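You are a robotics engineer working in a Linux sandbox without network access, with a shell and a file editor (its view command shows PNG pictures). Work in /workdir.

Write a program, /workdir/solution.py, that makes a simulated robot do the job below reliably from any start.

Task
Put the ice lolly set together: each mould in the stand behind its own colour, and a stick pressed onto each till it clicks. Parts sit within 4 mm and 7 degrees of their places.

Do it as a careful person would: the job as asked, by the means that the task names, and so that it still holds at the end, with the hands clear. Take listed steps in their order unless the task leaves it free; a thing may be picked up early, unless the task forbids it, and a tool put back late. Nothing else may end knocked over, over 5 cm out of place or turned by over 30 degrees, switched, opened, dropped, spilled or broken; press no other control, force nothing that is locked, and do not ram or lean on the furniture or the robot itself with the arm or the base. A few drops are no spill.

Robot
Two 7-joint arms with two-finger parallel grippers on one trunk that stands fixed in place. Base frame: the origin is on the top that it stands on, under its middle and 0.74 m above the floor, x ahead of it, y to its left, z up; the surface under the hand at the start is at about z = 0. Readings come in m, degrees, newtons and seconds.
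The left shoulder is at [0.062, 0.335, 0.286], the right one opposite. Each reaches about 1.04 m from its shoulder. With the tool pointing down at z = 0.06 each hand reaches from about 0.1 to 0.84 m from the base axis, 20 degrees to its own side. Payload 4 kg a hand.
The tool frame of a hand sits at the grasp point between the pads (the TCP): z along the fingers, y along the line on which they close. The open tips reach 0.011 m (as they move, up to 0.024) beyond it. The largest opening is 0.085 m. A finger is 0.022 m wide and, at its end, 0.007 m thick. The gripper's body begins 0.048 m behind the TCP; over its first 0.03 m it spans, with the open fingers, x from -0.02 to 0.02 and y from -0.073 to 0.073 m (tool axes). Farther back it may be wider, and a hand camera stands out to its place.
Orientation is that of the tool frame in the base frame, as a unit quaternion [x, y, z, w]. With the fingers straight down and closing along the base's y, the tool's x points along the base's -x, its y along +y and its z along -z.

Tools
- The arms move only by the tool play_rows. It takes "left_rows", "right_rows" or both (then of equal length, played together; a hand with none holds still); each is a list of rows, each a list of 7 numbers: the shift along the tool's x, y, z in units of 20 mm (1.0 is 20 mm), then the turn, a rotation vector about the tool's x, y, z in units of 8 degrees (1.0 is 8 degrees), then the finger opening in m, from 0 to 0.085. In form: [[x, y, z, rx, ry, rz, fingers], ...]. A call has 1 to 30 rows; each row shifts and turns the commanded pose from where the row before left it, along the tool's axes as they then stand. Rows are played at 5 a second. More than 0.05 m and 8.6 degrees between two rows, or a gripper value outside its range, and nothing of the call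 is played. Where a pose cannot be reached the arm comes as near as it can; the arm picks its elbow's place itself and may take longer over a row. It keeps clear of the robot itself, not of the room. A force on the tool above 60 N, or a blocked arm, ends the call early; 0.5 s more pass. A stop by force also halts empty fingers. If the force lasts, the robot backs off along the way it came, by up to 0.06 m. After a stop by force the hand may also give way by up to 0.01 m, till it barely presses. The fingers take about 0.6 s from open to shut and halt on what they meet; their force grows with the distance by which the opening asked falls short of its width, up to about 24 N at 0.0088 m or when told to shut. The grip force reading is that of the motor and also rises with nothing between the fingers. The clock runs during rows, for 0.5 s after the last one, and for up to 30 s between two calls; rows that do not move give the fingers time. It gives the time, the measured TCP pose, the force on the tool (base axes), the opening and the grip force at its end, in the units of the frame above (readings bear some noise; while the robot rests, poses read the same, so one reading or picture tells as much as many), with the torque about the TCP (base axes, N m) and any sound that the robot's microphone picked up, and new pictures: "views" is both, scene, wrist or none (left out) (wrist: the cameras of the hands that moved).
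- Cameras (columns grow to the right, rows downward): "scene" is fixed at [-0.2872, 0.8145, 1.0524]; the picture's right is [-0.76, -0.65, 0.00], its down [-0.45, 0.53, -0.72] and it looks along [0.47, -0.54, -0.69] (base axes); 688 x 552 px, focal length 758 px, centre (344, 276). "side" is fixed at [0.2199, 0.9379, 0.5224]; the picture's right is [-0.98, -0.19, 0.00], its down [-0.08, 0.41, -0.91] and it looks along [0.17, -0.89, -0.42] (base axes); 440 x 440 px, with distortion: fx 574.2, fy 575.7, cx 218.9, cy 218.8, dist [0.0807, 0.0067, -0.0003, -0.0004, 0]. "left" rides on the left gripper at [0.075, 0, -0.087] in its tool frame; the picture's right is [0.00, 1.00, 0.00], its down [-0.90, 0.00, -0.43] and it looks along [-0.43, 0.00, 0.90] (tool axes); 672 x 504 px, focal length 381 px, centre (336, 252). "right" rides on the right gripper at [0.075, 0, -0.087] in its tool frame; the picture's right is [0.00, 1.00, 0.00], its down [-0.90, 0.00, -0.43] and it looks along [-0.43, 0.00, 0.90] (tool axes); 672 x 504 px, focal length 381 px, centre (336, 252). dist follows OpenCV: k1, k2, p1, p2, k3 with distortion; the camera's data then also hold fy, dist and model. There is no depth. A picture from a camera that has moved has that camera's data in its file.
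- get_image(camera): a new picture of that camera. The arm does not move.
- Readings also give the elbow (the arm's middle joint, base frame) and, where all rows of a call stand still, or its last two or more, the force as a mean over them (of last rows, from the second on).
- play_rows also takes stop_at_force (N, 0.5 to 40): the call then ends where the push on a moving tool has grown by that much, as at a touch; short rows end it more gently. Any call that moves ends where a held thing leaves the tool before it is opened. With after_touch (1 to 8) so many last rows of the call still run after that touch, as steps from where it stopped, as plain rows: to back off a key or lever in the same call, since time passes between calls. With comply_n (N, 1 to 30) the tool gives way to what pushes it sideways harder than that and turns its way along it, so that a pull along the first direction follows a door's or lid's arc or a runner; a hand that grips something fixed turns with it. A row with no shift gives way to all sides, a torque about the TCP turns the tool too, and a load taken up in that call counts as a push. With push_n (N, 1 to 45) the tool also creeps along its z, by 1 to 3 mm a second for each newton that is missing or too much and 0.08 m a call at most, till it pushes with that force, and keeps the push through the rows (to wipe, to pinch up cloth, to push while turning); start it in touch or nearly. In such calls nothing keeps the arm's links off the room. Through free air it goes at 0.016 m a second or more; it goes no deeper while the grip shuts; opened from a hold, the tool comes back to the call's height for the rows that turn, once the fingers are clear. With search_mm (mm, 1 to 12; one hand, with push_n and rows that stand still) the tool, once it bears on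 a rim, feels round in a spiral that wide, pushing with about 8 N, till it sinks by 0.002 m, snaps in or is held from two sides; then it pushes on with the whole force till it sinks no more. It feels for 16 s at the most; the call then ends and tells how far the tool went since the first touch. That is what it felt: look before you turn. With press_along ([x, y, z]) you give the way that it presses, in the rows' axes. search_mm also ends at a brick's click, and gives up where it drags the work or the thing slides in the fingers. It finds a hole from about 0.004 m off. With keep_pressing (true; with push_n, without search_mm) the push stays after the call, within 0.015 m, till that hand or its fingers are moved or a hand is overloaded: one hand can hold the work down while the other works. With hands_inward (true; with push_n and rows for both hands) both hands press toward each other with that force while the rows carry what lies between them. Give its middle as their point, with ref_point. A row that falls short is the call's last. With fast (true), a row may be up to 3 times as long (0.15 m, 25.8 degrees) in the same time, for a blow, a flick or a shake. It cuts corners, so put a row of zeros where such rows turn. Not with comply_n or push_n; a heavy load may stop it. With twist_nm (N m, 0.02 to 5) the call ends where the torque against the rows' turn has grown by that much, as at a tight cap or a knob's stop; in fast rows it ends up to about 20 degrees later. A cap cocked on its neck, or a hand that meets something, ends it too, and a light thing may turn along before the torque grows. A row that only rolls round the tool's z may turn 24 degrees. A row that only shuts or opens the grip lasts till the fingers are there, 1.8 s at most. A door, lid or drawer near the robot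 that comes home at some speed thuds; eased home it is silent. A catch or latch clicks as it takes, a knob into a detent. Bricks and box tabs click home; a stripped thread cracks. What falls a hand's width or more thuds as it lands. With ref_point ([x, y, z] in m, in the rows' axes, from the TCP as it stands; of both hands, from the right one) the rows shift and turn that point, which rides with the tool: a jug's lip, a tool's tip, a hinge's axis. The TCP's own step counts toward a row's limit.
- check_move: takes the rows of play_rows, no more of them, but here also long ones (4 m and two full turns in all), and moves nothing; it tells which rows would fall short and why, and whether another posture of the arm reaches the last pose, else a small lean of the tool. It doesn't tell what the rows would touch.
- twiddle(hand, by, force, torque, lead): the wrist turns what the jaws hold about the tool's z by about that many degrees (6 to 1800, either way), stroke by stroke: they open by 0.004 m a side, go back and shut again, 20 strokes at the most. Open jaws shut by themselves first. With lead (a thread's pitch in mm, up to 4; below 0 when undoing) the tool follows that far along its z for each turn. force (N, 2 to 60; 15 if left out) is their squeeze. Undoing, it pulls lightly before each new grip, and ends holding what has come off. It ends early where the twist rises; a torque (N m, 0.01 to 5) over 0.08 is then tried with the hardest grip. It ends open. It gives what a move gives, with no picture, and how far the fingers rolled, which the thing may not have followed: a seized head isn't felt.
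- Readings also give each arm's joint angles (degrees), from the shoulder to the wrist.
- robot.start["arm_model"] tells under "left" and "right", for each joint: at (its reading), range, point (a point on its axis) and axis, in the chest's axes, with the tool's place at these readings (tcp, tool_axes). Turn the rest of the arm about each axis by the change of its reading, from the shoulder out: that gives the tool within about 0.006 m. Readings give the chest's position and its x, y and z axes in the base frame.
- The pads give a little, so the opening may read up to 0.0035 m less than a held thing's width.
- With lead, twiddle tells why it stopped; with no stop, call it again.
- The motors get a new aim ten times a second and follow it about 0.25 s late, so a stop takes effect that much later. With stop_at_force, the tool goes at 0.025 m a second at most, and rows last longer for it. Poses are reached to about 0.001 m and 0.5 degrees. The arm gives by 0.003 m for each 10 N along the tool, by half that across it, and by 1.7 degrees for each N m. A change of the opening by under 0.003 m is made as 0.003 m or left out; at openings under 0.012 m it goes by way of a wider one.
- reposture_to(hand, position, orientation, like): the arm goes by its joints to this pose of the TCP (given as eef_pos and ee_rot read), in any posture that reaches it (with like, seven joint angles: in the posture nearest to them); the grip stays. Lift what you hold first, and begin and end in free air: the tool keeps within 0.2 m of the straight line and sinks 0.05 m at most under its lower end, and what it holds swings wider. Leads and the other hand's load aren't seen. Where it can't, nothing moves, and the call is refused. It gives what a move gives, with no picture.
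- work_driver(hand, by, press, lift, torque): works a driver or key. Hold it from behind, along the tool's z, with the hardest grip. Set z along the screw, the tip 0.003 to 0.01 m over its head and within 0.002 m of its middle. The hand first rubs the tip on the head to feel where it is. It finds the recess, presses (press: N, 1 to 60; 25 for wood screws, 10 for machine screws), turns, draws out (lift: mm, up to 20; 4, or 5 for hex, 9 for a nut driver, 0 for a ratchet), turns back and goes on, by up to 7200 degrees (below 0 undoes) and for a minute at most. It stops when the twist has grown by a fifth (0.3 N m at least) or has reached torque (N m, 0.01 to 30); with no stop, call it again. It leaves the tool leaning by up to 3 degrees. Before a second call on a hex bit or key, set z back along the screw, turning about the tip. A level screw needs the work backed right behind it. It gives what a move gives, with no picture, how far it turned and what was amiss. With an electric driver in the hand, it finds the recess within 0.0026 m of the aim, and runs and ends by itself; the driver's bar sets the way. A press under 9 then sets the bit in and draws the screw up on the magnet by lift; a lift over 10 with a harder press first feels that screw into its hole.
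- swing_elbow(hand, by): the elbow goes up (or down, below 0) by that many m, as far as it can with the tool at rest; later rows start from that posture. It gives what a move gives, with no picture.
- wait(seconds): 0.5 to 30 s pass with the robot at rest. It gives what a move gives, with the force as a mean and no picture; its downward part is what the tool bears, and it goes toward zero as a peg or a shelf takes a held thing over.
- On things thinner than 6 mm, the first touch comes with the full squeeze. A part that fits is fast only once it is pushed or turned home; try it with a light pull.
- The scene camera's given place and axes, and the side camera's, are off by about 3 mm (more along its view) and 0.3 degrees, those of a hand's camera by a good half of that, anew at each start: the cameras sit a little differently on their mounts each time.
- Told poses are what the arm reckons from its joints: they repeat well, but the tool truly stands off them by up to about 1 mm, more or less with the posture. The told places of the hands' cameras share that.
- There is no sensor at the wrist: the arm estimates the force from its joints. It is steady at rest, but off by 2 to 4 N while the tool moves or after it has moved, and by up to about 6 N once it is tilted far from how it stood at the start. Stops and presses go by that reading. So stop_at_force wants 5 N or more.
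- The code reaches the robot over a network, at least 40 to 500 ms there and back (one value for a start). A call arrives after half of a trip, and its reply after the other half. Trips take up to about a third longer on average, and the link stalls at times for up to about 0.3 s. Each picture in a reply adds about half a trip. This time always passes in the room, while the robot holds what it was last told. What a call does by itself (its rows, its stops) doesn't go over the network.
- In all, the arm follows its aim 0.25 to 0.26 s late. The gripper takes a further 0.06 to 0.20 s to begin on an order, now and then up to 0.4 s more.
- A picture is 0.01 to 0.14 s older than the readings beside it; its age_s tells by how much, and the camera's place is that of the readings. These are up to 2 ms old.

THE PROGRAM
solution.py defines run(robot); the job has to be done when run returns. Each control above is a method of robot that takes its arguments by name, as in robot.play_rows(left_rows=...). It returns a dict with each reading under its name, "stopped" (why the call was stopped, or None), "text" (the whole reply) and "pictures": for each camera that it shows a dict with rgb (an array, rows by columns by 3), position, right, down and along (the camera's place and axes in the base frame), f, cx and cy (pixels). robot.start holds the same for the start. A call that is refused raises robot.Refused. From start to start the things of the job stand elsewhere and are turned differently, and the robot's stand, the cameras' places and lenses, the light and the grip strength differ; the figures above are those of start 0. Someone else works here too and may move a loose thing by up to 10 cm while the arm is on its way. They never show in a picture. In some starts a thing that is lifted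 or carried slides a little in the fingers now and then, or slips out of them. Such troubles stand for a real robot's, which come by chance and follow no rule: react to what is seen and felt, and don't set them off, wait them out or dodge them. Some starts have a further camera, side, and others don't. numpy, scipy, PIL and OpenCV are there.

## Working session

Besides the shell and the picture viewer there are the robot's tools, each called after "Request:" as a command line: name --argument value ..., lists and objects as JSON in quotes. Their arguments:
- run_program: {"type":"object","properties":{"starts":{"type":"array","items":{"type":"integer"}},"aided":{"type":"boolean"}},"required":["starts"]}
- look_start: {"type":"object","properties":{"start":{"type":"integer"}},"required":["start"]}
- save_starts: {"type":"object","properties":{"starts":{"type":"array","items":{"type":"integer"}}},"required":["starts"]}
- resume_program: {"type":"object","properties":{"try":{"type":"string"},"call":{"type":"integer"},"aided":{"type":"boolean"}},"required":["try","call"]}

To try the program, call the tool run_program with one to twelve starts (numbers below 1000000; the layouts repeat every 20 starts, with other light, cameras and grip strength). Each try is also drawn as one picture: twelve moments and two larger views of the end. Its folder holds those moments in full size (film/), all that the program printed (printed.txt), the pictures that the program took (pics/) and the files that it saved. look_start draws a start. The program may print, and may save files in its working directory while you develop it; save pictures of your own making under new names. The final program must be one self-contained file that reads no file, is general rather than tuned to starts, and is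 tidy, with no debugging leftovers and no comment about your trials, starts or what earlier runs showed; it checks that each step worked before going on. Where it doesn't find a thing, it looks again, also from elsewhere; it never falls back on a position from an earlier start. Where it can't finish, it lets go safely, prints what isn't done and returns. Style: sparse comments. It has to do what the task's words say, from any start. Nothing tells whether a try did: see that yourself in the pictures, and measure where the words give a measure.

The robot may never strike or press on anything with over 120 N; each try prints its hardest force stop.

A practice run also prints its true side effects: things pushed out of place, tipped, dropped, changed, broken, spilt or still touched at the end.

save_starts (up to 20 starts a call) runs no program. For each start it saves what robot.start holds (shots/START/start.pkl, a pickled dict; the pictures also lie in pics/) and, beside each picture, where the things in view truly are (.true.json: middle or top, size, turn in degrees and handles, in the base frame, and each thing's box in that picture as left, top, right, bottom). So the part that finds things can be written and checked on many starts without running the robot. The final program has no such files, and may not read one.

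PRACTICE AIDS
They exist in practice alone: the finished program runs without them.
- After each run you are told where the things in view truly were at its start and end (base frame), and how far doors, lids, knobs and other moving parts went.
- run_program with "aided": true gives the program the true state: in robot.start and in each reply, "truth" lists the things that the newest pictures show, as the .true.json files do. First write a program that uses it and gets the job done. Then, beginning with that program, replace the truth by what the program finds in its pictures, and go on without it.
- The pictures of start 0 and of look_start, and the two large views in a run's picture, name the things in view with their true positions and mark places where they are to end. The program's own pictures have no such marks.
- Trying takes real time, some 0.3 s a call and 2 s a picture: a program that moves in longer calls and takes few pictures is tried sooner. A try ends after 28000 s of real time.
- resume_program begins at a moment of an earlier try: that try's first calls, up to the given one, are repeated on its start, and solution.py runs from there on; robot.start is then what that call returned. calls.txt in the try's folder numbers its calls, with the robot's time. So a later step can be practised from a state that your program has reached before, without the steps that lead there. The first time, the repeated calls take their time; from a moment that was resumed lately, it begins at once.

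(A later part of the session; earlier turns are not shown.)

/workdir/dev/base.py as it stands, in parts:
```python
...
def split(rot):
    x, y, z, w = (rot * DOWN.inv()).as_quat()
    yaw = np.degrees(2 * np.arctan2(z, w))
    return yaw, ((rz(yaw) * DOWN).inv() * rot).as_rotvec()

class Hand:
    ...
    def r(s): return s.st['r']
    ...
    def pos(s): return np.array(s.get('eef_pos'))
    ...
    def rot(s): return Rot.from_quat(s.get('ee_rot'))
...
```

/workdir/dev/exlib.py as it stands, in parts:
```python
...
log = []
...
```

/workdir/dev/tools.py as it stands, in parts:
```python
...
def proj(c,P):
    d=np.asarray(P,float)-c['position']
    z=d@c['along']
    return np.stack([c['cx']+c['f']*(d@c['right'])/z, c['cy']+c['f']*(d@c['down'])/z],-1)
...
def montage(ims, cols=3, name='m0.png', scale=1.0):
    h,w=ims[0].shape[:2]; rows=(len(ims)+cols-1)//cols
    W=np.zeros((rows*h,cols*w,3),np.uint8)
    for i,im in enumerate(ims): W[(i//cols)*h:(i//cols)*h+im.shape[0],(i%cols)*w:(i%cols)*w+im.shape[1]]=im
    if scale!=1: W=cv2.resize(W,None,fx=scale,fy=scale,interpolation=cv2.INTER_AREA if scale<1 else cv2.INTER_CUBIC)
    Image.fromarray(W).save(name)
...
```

View /workdir/m0.png

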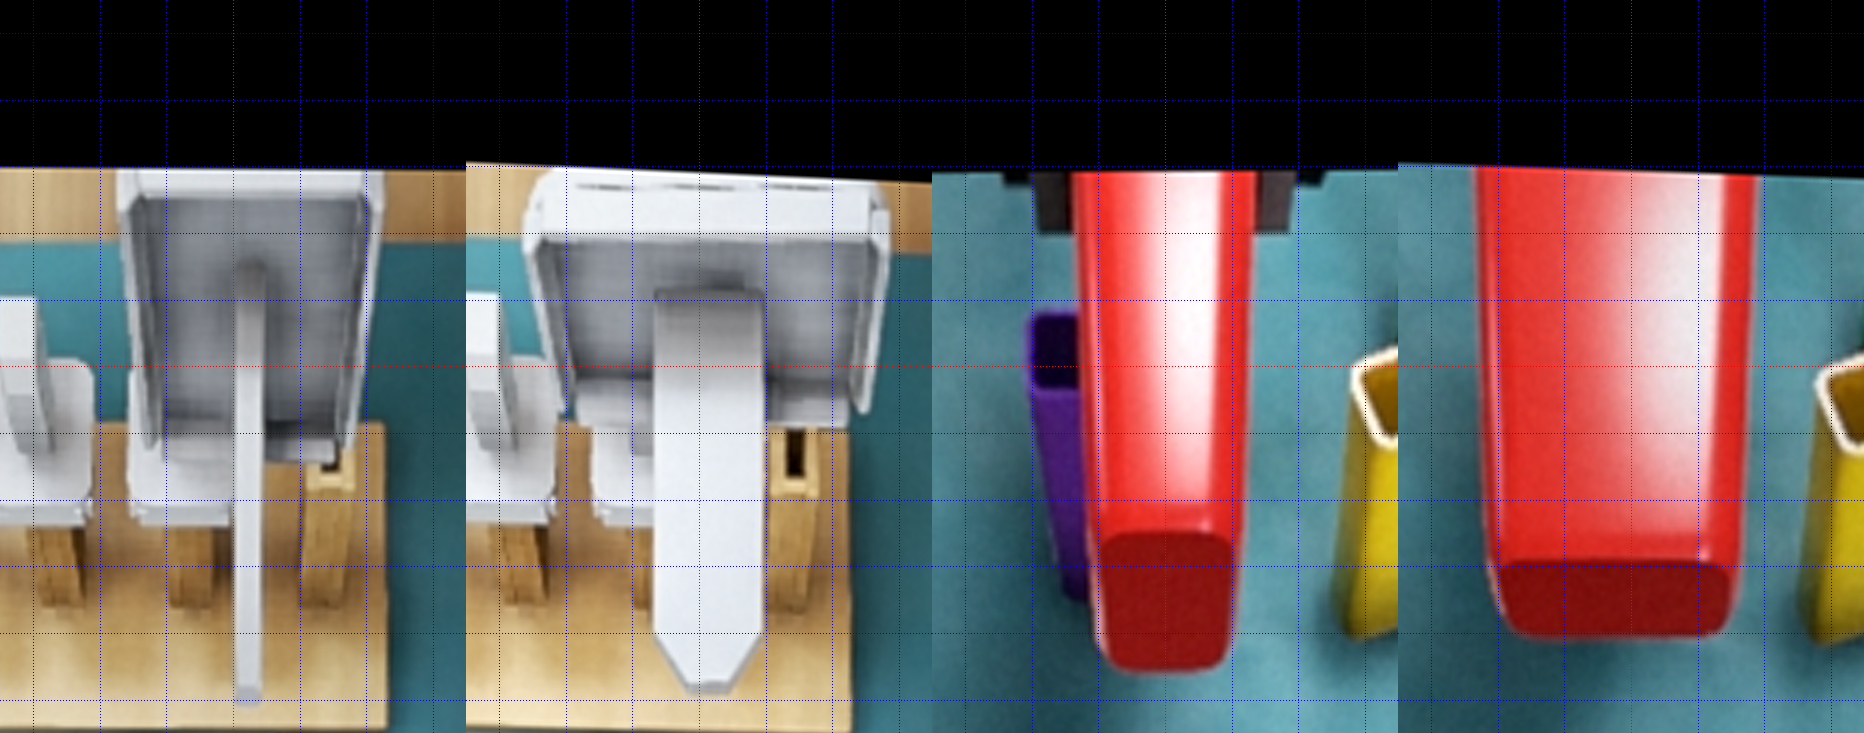

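```bash
cd /workdir; mkdir -p src; cat > src/a_geom.py <<'E'
"""Puts an ice lolly set together: moulds into the stand by colour, then a stick pressed onto each."""
import itertools
from functools import lru_cache

import cv2
import numpy as np
from scipy.spatial import ConvexHull
from scipy.spatial.transform import Rotation

UP = np.array([0.0, 0.0, 1.0])
DOWN = np.diag([-1.0, 1.0, -1.0])
COLOURS = ('red', 'yellow', 'green', 'purple')


# ---------------------------------------------------------------- geometry

def turn(axis, degrees):
    return Rotation.from_euler(axis, degrees, degrees=True).as_matrix()


def spin(vector):
    return Rotation.from_rotvec(vector).as_matrix()


def rotvec(matrix):
    return Rotation.from_matrix(matrix).as_rotvec()


def wrap(degrees, period=360.0):
    return (degrees + period / 2) % period - period / 2


def norm(v):
    return np.linalg.norm(v, axis=-1)


def unit(v):
    return v / np.maximum(norm(v), 1e-12)[..., None]


def ramp(value, low, high):
    return np.clip((value - low) / (high - low), 0, 1)


def grid(*axes):
    return np.stack(np.meshgrid(*axes, indexing='ij'), -1).reshape(-1, len(axes))


class Pose:
    def __init__(self, pos=(0, 0, 0), rot=np.eye(3)):
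        self.pos, self.rot = np.array(pos, float), np.array(rot, float)

    def __matmul__(self, other):
        return Pose(self.rot @ other.pos + self.pos, self.rot @ other.rot)

    def __call__(self, points):
        return np.asarray(points) @ self.rot.T + self.pos

    def local(self, points):
        return (np.asarray(points) - self.pos) @ self.rot

    def inv(self):
        return Pose(-self.pos @ self.rot, self.rot.T)

    def shifted(self, by):
        return Pose(self.pos + by, self.rot)

    def raised(self, by):
        return self.shifted(by * UP)

    @property
    def yaw(self):
        return np.degrees(np.arctan2(self.rot[1, 0] - self.rot[0, 1], self.rot[0, 0] + self.rot[1, 1]))

    @property
    def tilt(self):
        return np.degrees(np.arccos(np.clip(self.rot[2, 2], -1, 1)))


HALF_TURN = Pose(rot=turn('z', 180))


def outline(dx, dy, z, radius=0.0, x=0.0, y=0.0):
    """Corners of a level, rounded rectangle."""
    arc = np.radians([0, 30, 60, 90] if radius else [0])
    return [(x + sx * (dx / 2 - radius + radius * np.cos(a)), y + sy * (dy / 2 - radius + radius * np.sin(a)), z)
            for sx, sy in ((1, 1), (-1, 1), (-1, -1), (1, -1)) for a in (arc if sx * sy > 0 else arc[::-1])]


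class Solid:
    """Convex hull of some corners."""

    def __init__(self, corners):
        corners = np.array(corners, float)
        self.hull = ConvexHull(corners)
        self.corners = corners[self.hull.vertices]
        planes = np.unique(self.hull.equations.round(6), axis=0)
        self.normals, self.offsets = planes[:, :3], planes[:, 3]
        self.centre = (corners.min(0) + corners.max(0)) / 2
        self.radius = norm(corners - self.centre).max()

    def distance(self, points):
        return (points @ self.normals.T + self.offsets).max(-1)

    def hides(self, eye, points, margin):
        """Whether the lines of sight pass through the solid, grown by the margin."""
        rays = points - eye
        hidden = np.zeros(len(points), bool)
        near = norm(np.cross(unit(rays), self.centre - eye)) < self.radius + 2 * abs(margin)
        if near.any():
            outside = self.normals @ eye + self.offsets - margin
            slope = rays[near] @ self.normals.T
            reach = -outside / np.where(np.abs(slope) < 1e-12, 1e-12, slope)
            enter = np.where(slope <= -1e-12, reach, 0).max(1)
            hidden[near] = enter < np.where(slope > -1e-12, reach, 1).min(1).clip(max=1)
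        return hidden

    def edges(self):
        hull = self.hull
        for i, corners in enumerate(hull.simplices):
            for k, j in enumerate(hull.neighbors[i]):
                first, second = hull.equations[i, :3], hull.equations[j, :3]
                if j > i and first @ second < 0.9999:
                    yield *hull.points[np.delete(corners, k)], first, second

    def skin(self, step):
        points = []
        for a, b, c in self.hull.points[self.hull.simplices]:
            n = int(max(norm(b - a), norm(c - a), norm(c - b)) / step * 1.5) + 1
            w = grid(np.arange(n + 1), np.arange(n + 1))
            points.append(a + w[w.sum(1) <= n] / n @ np.array([b - a, c - a]))
        points = np.vstack([self.corners, *points])
        kept = np.unique(np.floor(points / step), axis=0, return_index=True)[1]
        return points[np.union1d(kept, np.arange(len(self.corners)))]


def block(dx, dy, z0, z1, radius=0.0, x=0.0, y=0.0):
    return Solid(outline(dx, dy, z0, radius, x, y) + outline(dx, dy, z1, radius, x, y))


class Shape:
    """Solids, with sample points on their edges, on level outlines drawn on them and inside them."""

    def __init__(self, solids, drawn=(), step=0.003):
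        self.solids = solids
        self.corners = np.vstack([s.corners for s in solids])
        self.radius = norm(self.corners).max()
        edges = [(*edge, False) for solid in solids for edge in solid.edges()]
        for loop in map(np.array, drawn):
            edges += [(a, b, UP, UP, True) for a, b in zip(loop, np.roll(loop, -1, 0))]
        rows = []
        for a, b, first, second, is_drawn in edges:
            n = max(1, round(norm(b - a) / step))
            sharp = is_drawn or first @ second < 0.6
            rows += [(*(a + (b - a) * (i + 0.5) / n), *(b - a) / n, *first, *second, sharp) for i in range(n)]
        rows = np.array(rows)
        self.points, self.spans, self.first, self.second = np.split(rows[:, :12], 4, axis=1)
        self.sharp = rows[:, 12] > 0
        self.skin = np.vstack([s.skin(2 * step) for s in solids])
        self.core = np.vstack([s.centre + (s.skin(3 * step) - s.centre) * 0.8 for s in solids])

    def distance(self, points):
        return np.min([s.distance(points) for s in self.solids], axis=0)


# Parts have their origin in their middle, z up, x across their narrow side; furniture has it on its foot.
RIM = 0.044
MOULD = Shape([Solid(outline(0.028, 0.043, RIM, 0.006) + outline(0.0216, 0.0366, -0.041, 0.006)
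                     + outline(0.019, 0.034, -0.044, 0.005))], [outline(0.024, 0.039, RIM, 0.004)])
CAP = 0.013
STICK = Shape([
    block(0.0346, 0.0496, CAP - 0.003, CAP, 0.007),
    Solid([(x * sx, y * sy, z) for x, y in ((0.0173, 0.022), (0.0145, 0.0248))
           for sx in (-1, 1) for sy in (-1, 1) for z in (CAP - 0.01, CAP - 0.003)]),
    Solid(outline(0.012, 0.018, CAP) + outline(0.012, 0.024, 0.04) + outline(0.012, 0.016, 0.049)),
    Solid(outline(0.004, 0.016, CAP - 0.003) + outline(0.004, 0.016, -0.041) + outline(0.004, 0.006, -0.049))])
SOCKETS = (np.arange(4) - 1.5) * 0.0544
PLATE, SOCKET_TOP, TAB_Y = 0.005, 0.046, -0.0345
STAND = Shape([block(0.23, 0.09, 0, PLATE)] + [block(0.0345, 0.0495, PLATE, SOCKET_TOP, x=x) for x in SOCKETS],
              step=0.005)
TUBES = (np.arange(4) - 1.5) * 0.0467
REST = Shape([block(0.12, 0.19, 0, 0.005)] + [block(0.025, 0.013, 0.005, 0.062, y=y) for y in TUBES], step=0.005)
BOARD = Shape([block(0.3, 0.8, 0, 0.008, 0.02)], step=0.02)


def tip_reach(opening):
    return np.sqrt(0.0575 ** 2 - (opening / 2 - 0.0057) ** 2) - 0.033


@lru_cache(maxsize=None)
def gripper_shape(millimetres):
    half, tip = millimetres / 2000, tip_reach(millimetres / 1000)

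    def prism(depth, side, section):
        return Solid([(x, side * y, z) for x in (-depth, depth) for y, z in section])

    pad = [(half + dy, tip + dz) for dy in (0, 0.007) for dz in (0, -0.0375)]
    finger = [(half + dy, tip + dz) for dy, dz in ((0.002, -0.01), (0.009, -0.01), (0.017, -0.03), (0.031, -0.047),
                                                   (0.031, -0.057), (0.002, -0.052))]
    links = [(half + 0.002, tip - 0.04), (half + 0.031, tip - 0.05), (0.058 + 0.36 * half, -0.06),
             (0.058 + 0.36 * half, -0.09), (0.005, -0.09), (0.005, -0.072)]
    wrist = [(0.046 * np.cos(a), 0.046 * np.sin(a), z) for a in np.radians(range(0, 360, 30)) for z in (-0.075, -0.33)]
    return Shape([prism(0.011, side, pad) for side in (-1, 1)] + [prism(0.0135, side, finger) for side in (-1, 1)]
                 + [prism(0.02, side, links) for side in (-1, 1)] + [Solid(wrist)], step=0.004)


class Thing:
    def __init__(self, shape, pose, colour):
        self.shape, self.pose, self.colour = shape, pose, colour

    def at(self, pose):
        return Thing(self.shape, pose, self.colour)

    def distance(self, points):
        return self.shape.distance(self.pose.local(points))

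    def hides(self, eye, points, margin):
        eye, points = self.pose.local(eye), self.pose.local(points)
        return np.any([s.hides(eye, points, margin) for s in self.shape.solids], axis=0)

    @property
    def top(self):
        return self.pose(self.shape.corners)[:, 2].max()

    @property
    def foot(self):
        return self.pose(self.shape.corners)[:, 2].min()

E
cat > dev/colstat.py <<'E'
import sys,glob,pickle,json; sys.path.insert(0,'.')
exec(open('src/a_geom.py').read())
from dev.tools import proj,cam,montage
def things(T):
    out=[]
    for t in T:
        n=t['name']; c=np.array(t['centre']); R=turn('z',t['yaw'])
        if t['tilt']>3: continue
        if 'mould' in n: out.append(Thing(MOULD,Pose(c,R),n.split()[0]))
        elif n=='lolly stick': out.append(Thing(STICK,Pose(c,R),'stick'))
        elif 'stand' in n: out.append(Thing(STAND,Pose([*c[:2],0.008],R),'stand'))
        elif 'rest' in n: out.append(Thing(REST,Pose([*c[:2],0.008],R),'rest'))
        elif 'board' in n: out.append(Thing(BOARD,Pose([*c[:2],0],R@turn('z',90)),'teal'))
    return out
import collections
D=collections.defaultdict(list)
pics=[]
for f in sorted(glob.glob('runs/005_*/log.pkl')):
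    for e in pickle.load(open(f,'rb')):
        if e[0] in('survey','survey2','placed'): pics.append((f[9:15]+e[1],cam(e[2]),e[2]['truth']))
for s in range(20):
    d=pickle.load(open(f'shots/{s}/start.pkl','rb'))
    for c in('left','right'): pics.append((f's{s}{c}',d['pictures'][c],json.load(open(f'shots/{s}/pics/000_{c}.true.json'))['things']))
for name,c,T in pics:
    th=things(T); lab=np.zeros(c['rgb'].shape[:2],np.uint8)
    th.sort(key=lambda t:(t.colour!='teal',t.colour not in('stand','rest'),-norm(t.pose.pos-c['position'])))
    for i,t in enumerate(th):
        for s in t.shape.solids:
            P=t.pose(s.corners)
            if ((P-c['position'])@c['along']).min()<0.02: continue
            cv2.fillConvexPoly(lab,cv2.convexHull(proj(c,P).astype(np.int32)),i+1)
    lab[290:]=0
    row=[]
    for i,t in enumerate(th):
        m=cv2.erode((lab==i+1).astype(np.uint8),np.ones((7,7)))>0
        if m.sum()>50:
            px=c['rgb'][m]; hsv=cv2.cvtColor(px[None].astype(np.float32)/255,cv2.COLOR_RGB2HSV)[0]
            if t.colour=='red': hsv[:,0]=wrap(hsv[:,0])
            D[t.colour].append(np.percentile(hsv,[10,50,90],axis=0))
for k,v in D.items():
    v=np.array(v); print(k,len(v))
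    for j,n in enumerate('HSV'): print('  ',n,'p10 min/med',v[:,0,j].min().round(2),np.median(v[:,0,j]).round(2),'| p50 range',np.percentile(v[:,1,j],[0,10,50,90,100]).round(2),'| p90 med/max',np.median(v[:,2,j]).round(2),v[:,2,j].max().round(2))
montage([p[1]['rgb'][:300] for p in pics if not p[0].startswith('start')][:40:2]+[p[1]['rgb'][:300] for p in pics if p[0].startswith('start')][::3],4,scale=0.65)
E
python3 dev/colstat.py
```

```text
teal 58
   H p10 min/med 172.17 182.77 | p50 range [173.91 180.82 184.55 189.88 192.  ] | p90 med/max 185.89 193.48
   S p10 min/med 0.32 0.38 | p50 range [0.36 0.39 0.43 0.49 0.53] | p90 med/max 0.47 0.59
   V p10 min/med 0.38 0.57 | p50 range [0.54 0.6  0.67 0.76 0.82] | p90 med/max 0.74 0.9
rest 38
   H p10 min/med 30.87 36.12 | p50 range [36.33 37.56 39.81 45.41 51.43] | p90 med/max 43.48 60.0
   S p10 min/med 0.15 0.28 | p50 range [0.24 0.33 0.39 0.44 0.5 ] | p90 med/max 0.5 0.6
   V p10 min/med 0.49 0.77 | p50 range [0.75 0.82 0.89 0.99 1.  ] | p90 med/max 0.97 1.0
stand 60
   H p10 min/med 0.0 21.96 | p50 range [ 20.    27.27  40.   200.   275.1 ] | p90 med/max 99.0 340.0
   S p10 min/med 0.0 0.02 | p50 range [0.02 0.03 0.05 0.12 0.15] | p90 med/max 0.13 0.89
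   V p10 min/med 0.15 0.3 | p50 range [0.46 0.54 0.69 0.85 0.95] | p90 med/max 0.92 1.0
green 15
   H p10 min/med 90.0 115.0 | p50 range [115.38 115.72 124.29 142.34 144.91] | p90 med/max 144.71 163.64
   S p10 min/med 0.1 0.43 | p50 range [0.48 0.59 0.75 0.83 0.87] | p90 med/max 1.0 1.0
   V p10 min/med 0.02 0.06 | p50 range [0.19 0.21 0.27 0.45 0.47] | p90 med/max 0.69 0.97
yellow 21
   H p10 min/med 24.44 35.17 | p50 range [38.14 40.66 48.33 51.84 58.85] | p90 med/max 59.03 90.41
   S p10 min/med 0.11 0.51 | p50 range [0.2  0.45 0.79 0.91 0.93] | p90 med/max 1.0 1.0
   V p10 min/med 0.16 0.25 | p50 range [0.27 0.37 0.49 0.71 0.84] | p90 med/max 0.83 1.0
red 28
   H p10 min/med -98.18 -1.43 | p50 range [-11.67   0.     0.22   2.51  50.  ] | p90 med/max 4.06 80.0
   S p10 min/med 0.02 0.53 | p50 range [0.03 0.62 0.88 0.96 0.97] | p90 med/max 1.0 1.0
   V p10 min/med 0.07 0.13 | p50 range [0.22 0.29 0.42 0.56 0.69] | p90 med/max 0.75 1.0
purple 35
   H p10 min/med 72.0 252.17 | p50 range [217.81 255.63 266.9  273.73 280.71] | p90 med/max 277.33 337.5
   S p10 min/med 0.03 0.37 | p50 range [0.17 0.57 0.73 0.87 0.89] | p90 med/max 0.96 1.0
   V p10 min/med 0.02 0.09 | p50 range [0.13 0.15 0.23 0.5  0.68] | p90 med/max 0.69 1.0
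stick 102
   H p10 min/med 0.0 15.5 | p50 range [ 21.43  25.07  36.   198.75 300.  ] | p90 med/max 120.0 340.0
   S p10 min/med 0.0 0.0 | p50 range [0.01 0.01 0.03 0.08 0.12] | p90 med/max 0.07 0.25
   V p10 min/med 0.27 0.69 | p50 range [0.62 0.78 0.88 1.   1.  ] | p90 med/max 0.98 1.0
```

View /workdir/m0.png

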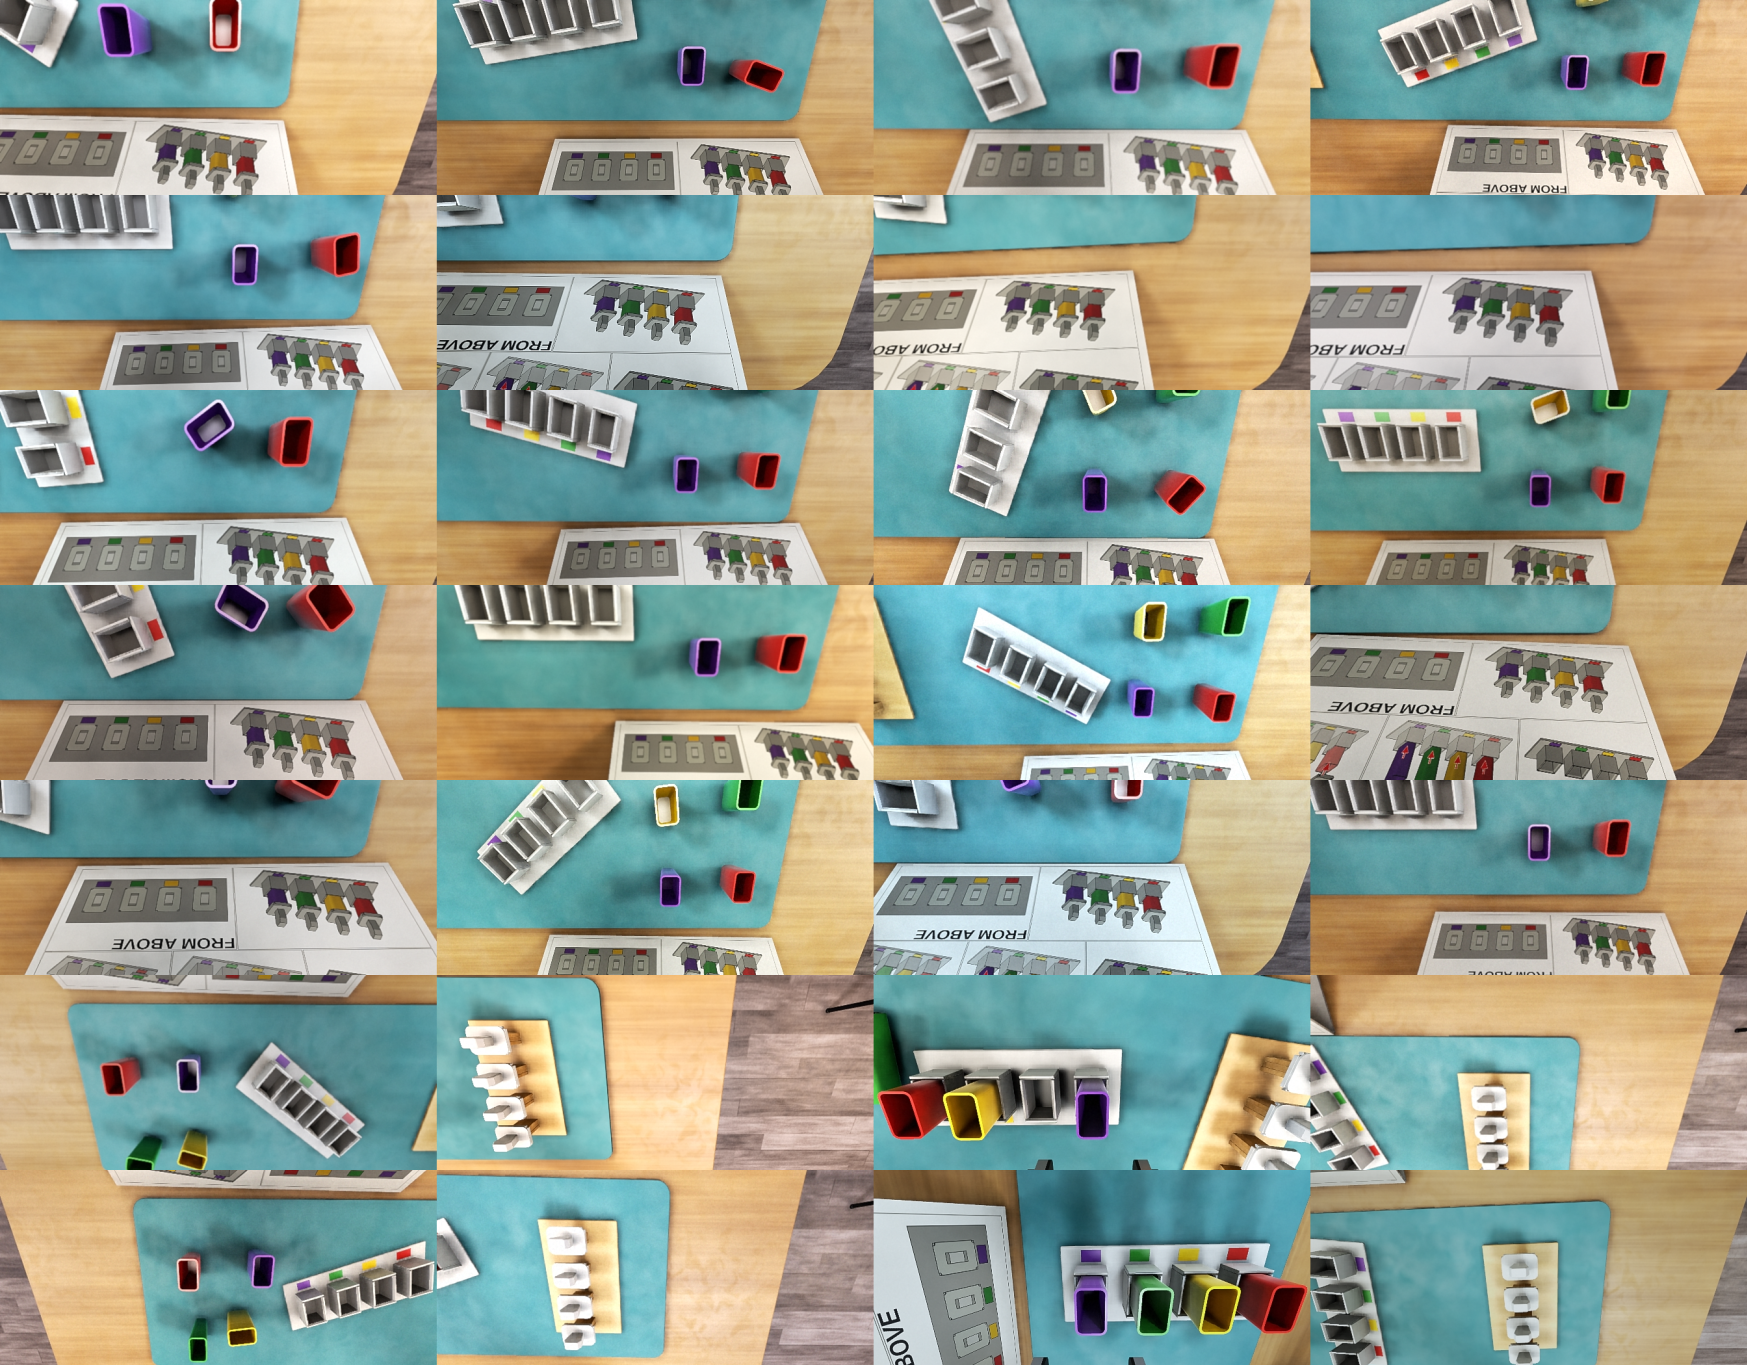

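```bash
cd /workdir; cat > src/b_vision.py <<'E'

# ---------------------------------------------------------------- seeing

def colour_maps(rgb):
    """For each colour, how well each pixel matches it, from 0 to 1."""
    hue, sat, val = cv2.split(cv2.cvtColor(cv2.GaussianBlur(rgb, (0, 0), 0.6) / 255, cv2.COLOR_RGB2HSV))

    def band(centre, half, soft, least):
        return ramp(-np.abs(wrap(hue - centre)), -half - soft, -half) * ramp(sat, least - 0.08, least + 0.08)

    lit = ramp(val, 0.03, 0.09)
    maps = {'red': band(-4, 14, 8, 0.42) * lit, 'yellow': band(56, 12, 6, 0.62) * lit,
            'green': band(122, 28, 12, 0.33) * lit, 'purple': band(268, 28, 12, 0.3) * lit,
            'teal': band(184, 16, 10, 0.24) * ramp(val, 0.1, 0.2), 'wood': band(40, 18, 8, 0.22) * ramp(val, 0.1, 0.2),
            'white': ramp(-sat, -0.26, -0.14) * ramp(val, 0.16, 0.3), 'black': ramp(-sat * val, -0.2, -0.1)}
    maps['wood'] *= 1 - maps['yellow']
    return maps


class View:
    """One picture with its camera, and the things that ride in front of it."""

    def __init__(self, picture, camera, riders):
        self.rgb = picture['rgb'].astype(np.float32)
        self.camera, self.riders = camera, riders
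        self.f, self.middle = picture['f'], np.array([picture['cx'], picture['cy']]) - 0.5
        self.size = np.array(self.rgb.shape[1::-1])
        smooth = cv2.GaussianBlur(self.rgb, (0, 0), 0.7)
        self.slopes = [cv2.Scharr(smooth, cv2.CV_32F, dx, 1 - dx, scale=1 / 32) for dx in (1, 0)]
        self.maps = colour_maps(self.rgb)

    def project(self, points):
        p = self.camera.local(points)
        return self.middle + self.f * p[..., :2] / np.maximum(p[..., 2:], 1e-3)

    def cast(self, pixels, z):
        rays = np.c_[(pixels - self.middle) / self.f, np.ones(len(pixels))] @ self.camera.rot.T
        return self.camera.pos + rays * (z - self.camera.pos[2]) / np.minimum(rays[:, 2:], -1e-3)

    def covers(self, pixels, border=2):
        return ((pixels > border) & (pixels < self.size - 1 - border)).all(-1)

    def pick(self, image, pixels):
        u, v = np.moveaxis(np.clip(np.rint(pixels), 0, self.size - 1).astype(int), -1, 0)
        return image[v, u]

    def sees(self, points, others, margin=0.0005):
        clear = self.covers(self.project(points))
        for thing in [*self.riders, *others]:
            clear[clear] = ~thing.hides(self.camera.pos, points[clear], margin)
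        return clear

    def mask(self, things, grow=0):
        mask = np.zeros(self.rgb.shape[:2], np.uint8)
        for thing in things:
            for solid in thing.shape.solids:
                corners = thing.pose(solid.corners)
                if (self.camera.local(corners)[:, 2] > 0.01).all():
                    cv2.fillConvexPoly(mask, cv2.convexHull(np.rint(self.project(corners)).astype(np.int32)), 1)
        return cv2.dilate(mask, np.ones((2 * grow + 1,) * 2, np.uint8)) > 0

    def edges(self, thing, others, spread):
        """For each visible edge point: how it moves with the pose, and the picture's edges near it."""
        shape, pose = thing.shape, thing.pose
        sight = pose.local(self.camera.pos) - shape.points
        first, second = (sight * shape.first).sum(1) > 0, (sight * shape.second).sum(1) > 0
        i = np.flatnonzero((first != second) | (first & second & shape.sharp))
        i = i[self.sees(pose(shape.points[i]), others)]
        i = i[~thing.hides(self.camera.pos, pose(shape.points[i]), -0.0003)]
        if not len(i):
            return None
        points, contour = pose(shape.points[i]), (first != second)[i]
        pixels = self.project(points)
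        tangent = self.project(pose(shape.points[i] + shape.spans[i])) - pixels
        weight = np.minimum(norm(tangent), 8) * np.where(contour, 1, 0.7)
        tangent = unit(tangent)
        normal = tangent[:, ::-1] * [1, -1]
        outward = self.project(pose(shape.points[i] + 0.001 * (shape.first[i] + shape.second[i]))) - pixels
        normal *= np.where((normal * outward).sum(1) < 0, -1, 1)[:, None]
        p = self.camera.local(points)
        move = self.f / p[:, 2:] * np.c_[normal, -(normal * p[:, :2]).sum(1) / p[:, 2]] @ self.camera.rot.T
        gain = np.c_[move, np.cross(points - pose.pos, move)] @ spread

        reach = int(np.clip(np.percentile(norm(gain), 90) + 4, 4, 60))
        steps = np.arange(-reach, reach + 1)
        line = pixels[:, None] + steps[:, None] * normal[:, None]
        slope = np.zeros((2, *line.shape[:2], 3), np.float32)
        for side in (-1.2, 0, 1.2):
            at = (line + side * tangent[:, None]).astype(np.float32)
            slope += [cv2.remap(s, at, None, cv2.INTER_LINEAR) / 3 for s in self.slopes]
        across, along = (norm(slope[0] * d[:, None, :1] + slope[1] * d[:, None, 1:]) for d in (normal, tangent))
        before, here, after = across[:, :-2], across[:, 1:-1], across[:, 2:]
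        place = steps[1:-1] + 0.5 * (after - before) / np.maximum(2 * here - before - after, 1e-6)
        clean = np.maximum(here - 1.5 * along[:, 1:-1] - 1, 0)
        strength = clean / (clean + 7) * ((here >= before) & (here > after))
        inner, outer = (self.pick(self.maps[thing.colour], line[:, 1:-1] + d * normal[:, None]) for d in (-2.5, 2.5))
        if thing.colour in COLOURS:
            inner = np.maximum(inner, 0.6 * self.pick(self.maps['white'], line[:, 1:-1] - 1.5 * normal[:, None]))
        strength *= np.where(contour[:, None], 0.25 + inner * (0.75 - 0.2 * outer), 0.6 + 0.4 * np.maximum(inner, outer))
        best = np.argsort(-strength * np.exp(-0.5 * (steps[1:-1] / reach) ** 2), axis=1)[:, :6]
        return gain, weight, np.take_along_axis(place, best, 1), np.take_along_axis(strength, best, 1)


def freedom(shift, degrees, axes=np.eye(3)):
    """Directions in which a pose is unsure, each scaled by how far."""
    scale = np.r_[np.broadcast_to(shift, 3), np.radians(np.broadcast_to(degrees, 3))]
    return (np.kron(np.eye(2), axes) * scale)[:, scale > 0]


def level(shift, degrees):
    return freedom((shift, shift, 0), (0, 0, degrees))


def align(gain, weight, place, strength, starts):
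    """The change of pose that puts most model edges on picture edges, annealed from many starts."""
    size = gain.shape[1]
    guesses = np.random.default_rng(0).uniform(-1, 1, (starts, size))
    guesses[0] = 0
    outer = (gain[:, :, None] * gain[:, None]).reshape(len(gain), -1)
    widest = max(1.0, np.percentile(norm(gain), 75) / starts ** (1 / size) / 1.2)
    for width in np.r_[np.geomspace(widest, 0.8, 7), 0.8, 0.8]:
        pull = strength * np.exp(-0.5 * ((place - (guesses @ gain.T)[..., None]) / width) ** 2)
        target, pull = place[np.arange(len(gain)), pull.argmax(2)], pull.max(2) * weight
        keep = np.argsort(2 * (guesses ** 2).sum(1) - pull.sum(1))[:max(1, int(len(guesses) * 0.55))]
        lhs = (pull[keep] @ outer).reshape(-1, size, size) + 4 * width ** 2 * np.eye(size)
        guesses = np.linalg.solve(lhs, ((pull * target)[keep] @ gain)[..., None])[..., 0]
    return guesses[0]


def gather(thing, views, others, spread):
    found = [edges for view in views if (edges := view.edges(thing, others, spread))]
    return [np.concatenate(column) for column in zip(*found)]


def fit(thing, views, others, spread, starts=100):
    for scale, count in ((1, starts), (0.3, starts // 5 + 1), (0.15, 1)):
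        edges = gather(thing, views, others, spread * scale)
        if not edges:
            break
        change = spread * scale @ align(*edges, count)
        thing = thing.at(Pose(thing.pose.pos + change[:3], spin(change[3:]) @ thing.pose.rot))
    return thing


def support(thing, views, others):
    """Share of the thing's visible edges that the pictures bear out; little counts as none."""
    edges = gather(thing, views, others, level(1e-4, 0))
    if not edges:
        return 0.0
    _, weight, place, strength = edges
    return weight @ (strength * np.exp(-0.5 * (place / 1.1) ** 2)).max(1) / (weight.sum() + 30)

E
cat > dev/lib.py <<'E'
import sys,glob,pickle,json,time,os; sys.path.insert(0,'.')
for f in sorted(glob.glob('src/[ab]*.py')): exec(compile(open(f).read(),f,'exec'))
from dev.tools import cam,montage,rect3
np.set_printoptions(precision=4,suppress=True,linewidth=170)
def tool(r,side): return Pose(r[side+'_eef_pos'],Rotation.from_quat(r[side+'_ee_rot']).as_matrix())
def told(c): return Pose(c['position'],Rotation.from_matrix(np.column_stack([c['right'],c['down'],c['along']])).as_matrix())
def grip(r,side): return Thing(gripper_shape(round(r[side+'_width']*1000)),tool(r,side),'black')
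def mkview(c,r,side,off=(0,0,0)):
    return View(c,told(c).shifted(tool(r,side).rot@np.array(off)),[grip(r,side)])
def things(T,all=False):
    out=[]
    for t in T:
        n=t['name']; c=np.array(t['centre']); R=turn('z',t['yaw'])
        if t['tilt']>3 and not all: continue
        if 'mould' in n: out.append(Thing(MOULD,Pose(c,R),n.split()[0]))
        elif n=='lolly stick': out.append(Thing(STICK,Pose(c,R),'white'))
        elif 'stand' in n: out.append(Thing(STAND,Pose([*c[:2],0.008],R),'white'))
        elif 'rest' in n: out.append(Thing(REST,Pose([*c[:2],0.008],R),'wood'))
    return out
def draw(v,ths,others=(),k=3,box=None,col=(255,0,255),riders=True):
    im=cv2.resize(v.rgb.astype(np.uint8),None,fx=k,fy=k,interpolation=cv2.INTER_CUBIC)
    for t in ths:
        s=t.shape; sight=t.pose.local(v.camera.pos)-s.points
        a,b=(sight*s.first).sum(1)>0,(sight*s.second).sum(1)>0
        i=np.flatnonzero((a!=b)|(a&b&s.sharp))
        if riders: i=i[v.sees(t.pose(s.points[i]),[o for o in [*others,*ths] if o is not t])]
        i=i[~t.hides(v.camera.pos,t.pose(s.points[i]),-0.0003)]
        i=i[v.covers(v.project(t.pose(s.points[i])),-5)]
        for p,q in zip(v.project(t.pose(s.points[i]-s.spans[i]*.3)),v.project(t.pose(s.points[i]+s.spans[i]*.3))):
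            cv2.line(im,tuple(np.rint(((p+.5)*k-.5)*16).astype(int).tolist()),tuple(np.rint(((q+.5)*k-.5)*16).astype(int).tolist()),col,1,cv2.LINE_AA,4)
    if box: im=im[int(box[1]*k):int(box[3]*k),int(box[0]*k):int(box[2]*k)]
    return im
E
cat > dev/t1.py <<'E'
exec(open('dev/lib.py').read())
acc=[]
for s in range(20):
    d=pickle.load(open(f'shots/{s}/start.pkl','rb'))
    for side in ('left','right'): acc.append((d['pictures'][side],d,side))
print(np.array([tool(d,s).local(c['position']) for c,d,s in acc]).mean(0), np.array([tool(d,s).local(c['position']) for c,d,s in acc]).std(0))
print((tool(acc[0][1],'left').inv()@told(acc[0][0])).rot)
ims=[]
def bright(v): v.rgb=255*(v.rgb/255)**0.5; return v
for i in (0,3):
    c,d,side=acc[i]; v=bright(mkview(c,d,side)); ims.append(draw(v,v.riders,riders=False,k=2.6,box=(0,280,340,504)))
L=pickle.load(open('runs/005_start0/log.pkl','rb'))
for n in ('hover_red','hover_s0'):
    e=[e for e in L if e[0]==n][0]; v=bright(mkview(cam(e[2]),e[3],e[1])); ims.append(draw(v,v.riders,riders=False,k=2.6,box=(0,280,340,504)))
montage(ims,2)
E
python3 dev/t1.py
```

```text
[ 0.0751  0.     -0.0878] [0.0005 0.0005 0.0003]
[[-0.0002 -0.9031 -0.4295]
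 [ 1.      0.0005 -0.0015]
 [ 0.0016 -0.4295  0.9031]]
```

View /workdir/m0.png

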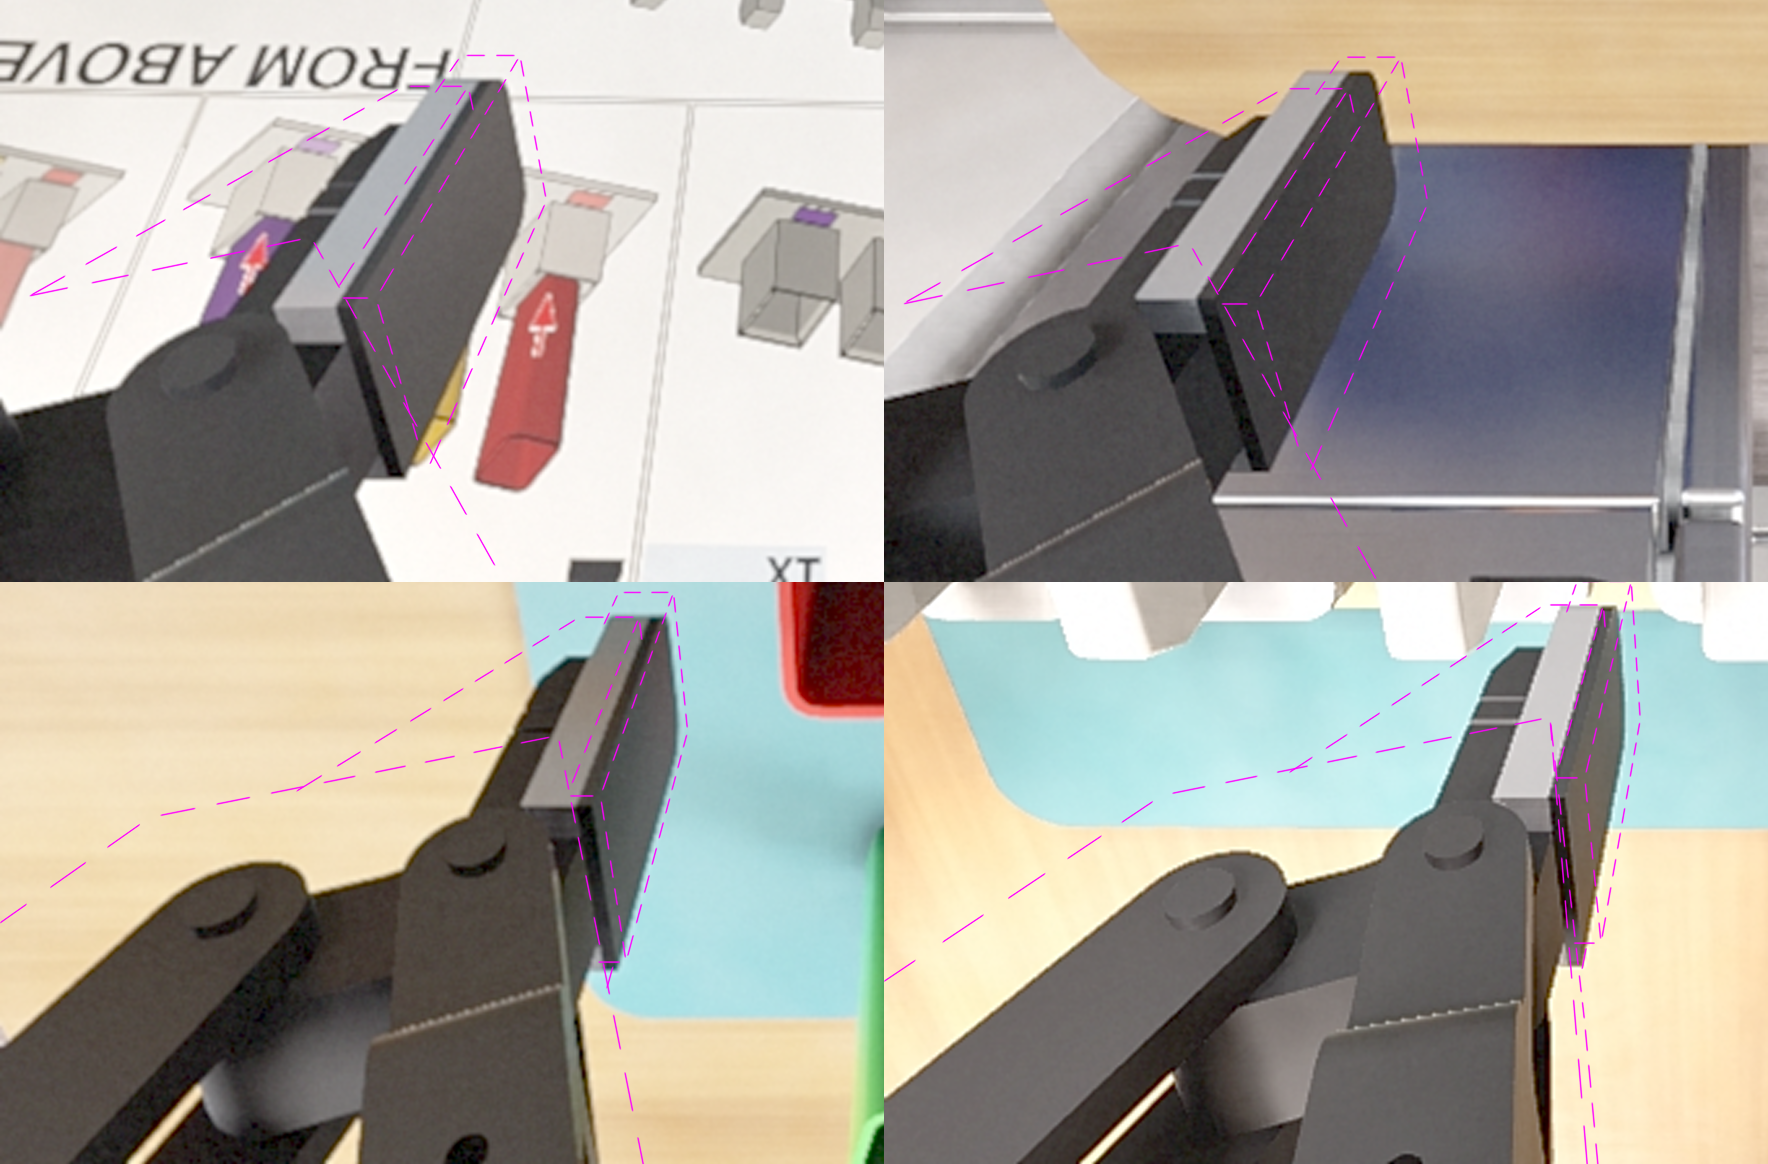

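```bash
cd /workdir; cat > dev/t2.py <<'E'
exec(open('dev/lib.py').read())
from scipy.optimize import least_squares
L=pickle.load(open('runs/005_start0/log.pkl','rb'))
print(np.array([tool(e[3],e[1]).local(cam(e[2])['position'])*1000 for e in L if e[1]=='left'][:8]).round(2))
print(np.array([np.degrees(rotvec((tool(e[3],e[1]).inv()@told(cam(e[2]))).rot)) for e in L if e[1]=='left'][:8]).round(2))
acc=[]
for s in range(20):
    d=pickle.load(open(f'shots/{s}/start.pkl','rb'))
    for side in ('left','right'): acc.append(View(d['pictures'][side],tool(d,side).inv()@told(d['pictures'][side]),[]))
def pads(hx,z0,z1,th,half=0.04265):
    return Shape([Solid([(x,s*y,z) for x in(-hx,hx) for y in (half,half+th) for z in (z0,z1)]) for s in(-1,1)],step=0.0015)
def ev(p,starts=100,sp=0.005,init=None):
    sh=pads(*p); out=[]
    for i,v in enumerate(acc):
        t=fit(Thing(sh,Pose(init[i] if init is not None else (0,0,0)),'black'),[v],[],freedom(sp,0),starts); out.append([*t.pose.pos,support(t,[v],[])])
    return np.array(out)
p=[0.011,-0.0275,0.009,0.0075]
o=ev(p); print(o.mean(0),o.std(0))
for it in range(2):
  for j in range(4):
    best=None
    for d in (-.001,-.0005,0,.0005,.001) if it==0 else (-.00025,0,.00025):
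        q=list(p); q[j]+=d; oo=ev(q,10,0.0015,o[:,:3])
        if best is None or oo[:,3].mean()>best[0]: best=(oo[:,3].mean(),q,oo)
    _,p,o=best; print(np.round(p,5),o.mean(0),o.std(0))
sh=pads(*p)
ims=[]
for i in (0,3,8,13):
    v=acc[i]; v.rgb=255*(v.rgb/255)**0.5
    ims.append(draw(v,[Thing(sh,Pose(o[i,:3]),'black')],k=4,box=(95,295,215,475)))
montage(ims,4)
E
time python3 dev/t2.py
```

```text
[[ 75.22   0.45 -88.65]
 [ 74.96   0.53 -88.2 ]
 [ 75.21   0.29 -87.92]
 [ 75.32   0.4  -88.25]
 [ 74.29   0.58 -88.17]
 [ 74.97   0.25 -88.42]
 [ 75.     0.54 -88.24]
 [ 74.53   0.19 -88.08]]
[[-20.06 -19.97  88.43]
 [-20.04 -20.01  88.43]
 [-20.03 -19.97  88.5 ]
 [-20.03 -19.96  88.46]
 [-19.93 -20.12  88.52]
 [-20.   -20.05  88.45]
 [-19.96 -19.94  88.53]
 [-20.03 -20.16  88.44]]
[ 0.     -0.0001  0.0011  0.2864] [0.0014 0.0014 0.0016 0.022 ]
[ 0.0105 -0.0275  0.009   0.0075] [-0.0001 -0.0002  0.0009  0.3603] [0.0012 0.0015 0.0017 0.0196]
[ 0.0105 -0.028   0.009   0.0075] [-0.0001 -0.0002  0.0014  0.3673] [0.0012 0.0015 0.0017 0.022 ]
[ 0.0105 -0.028   0.009   0.0075] [-0.0001 -0.0002  0.0014  0.3673] [0.0012 0.0015 0.0017 0.0219]
[ 0.0105 -0.028   0.009   0.007 ] [ 0.0004 -0.0002  0.0014  0.391 ] [0.0012 0.0014 0.0017 0.0269]
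[ 0.0107 -0.028   0.009   0.007 ] [ 0.0003 -0.0002  0.0014  0.4112] [0.0012 0.0014 0.0017 0.0299]
[ 0.0107 -0.028   0.009   0.007 ] [ 0.0003 -0.0002  0.0014  0.4112] [0.0012 0.0014 0.0017 0.0299]
[ 0.0107 -0.028   0.009   0.007 ] [ 0.0003 -0.0002  0.0014  0.4113] [0.0012 0.0014 0.0017 0.0299]
[ 0.0107 -0.028   0.009   0.0067] [ 0.0005 -0.0002  0.0014  0.4215] [0.0012 0.0014 0.0017 0.0352]
real	0m19.764s
user	0m18.732s
sys	0m1.165s
```

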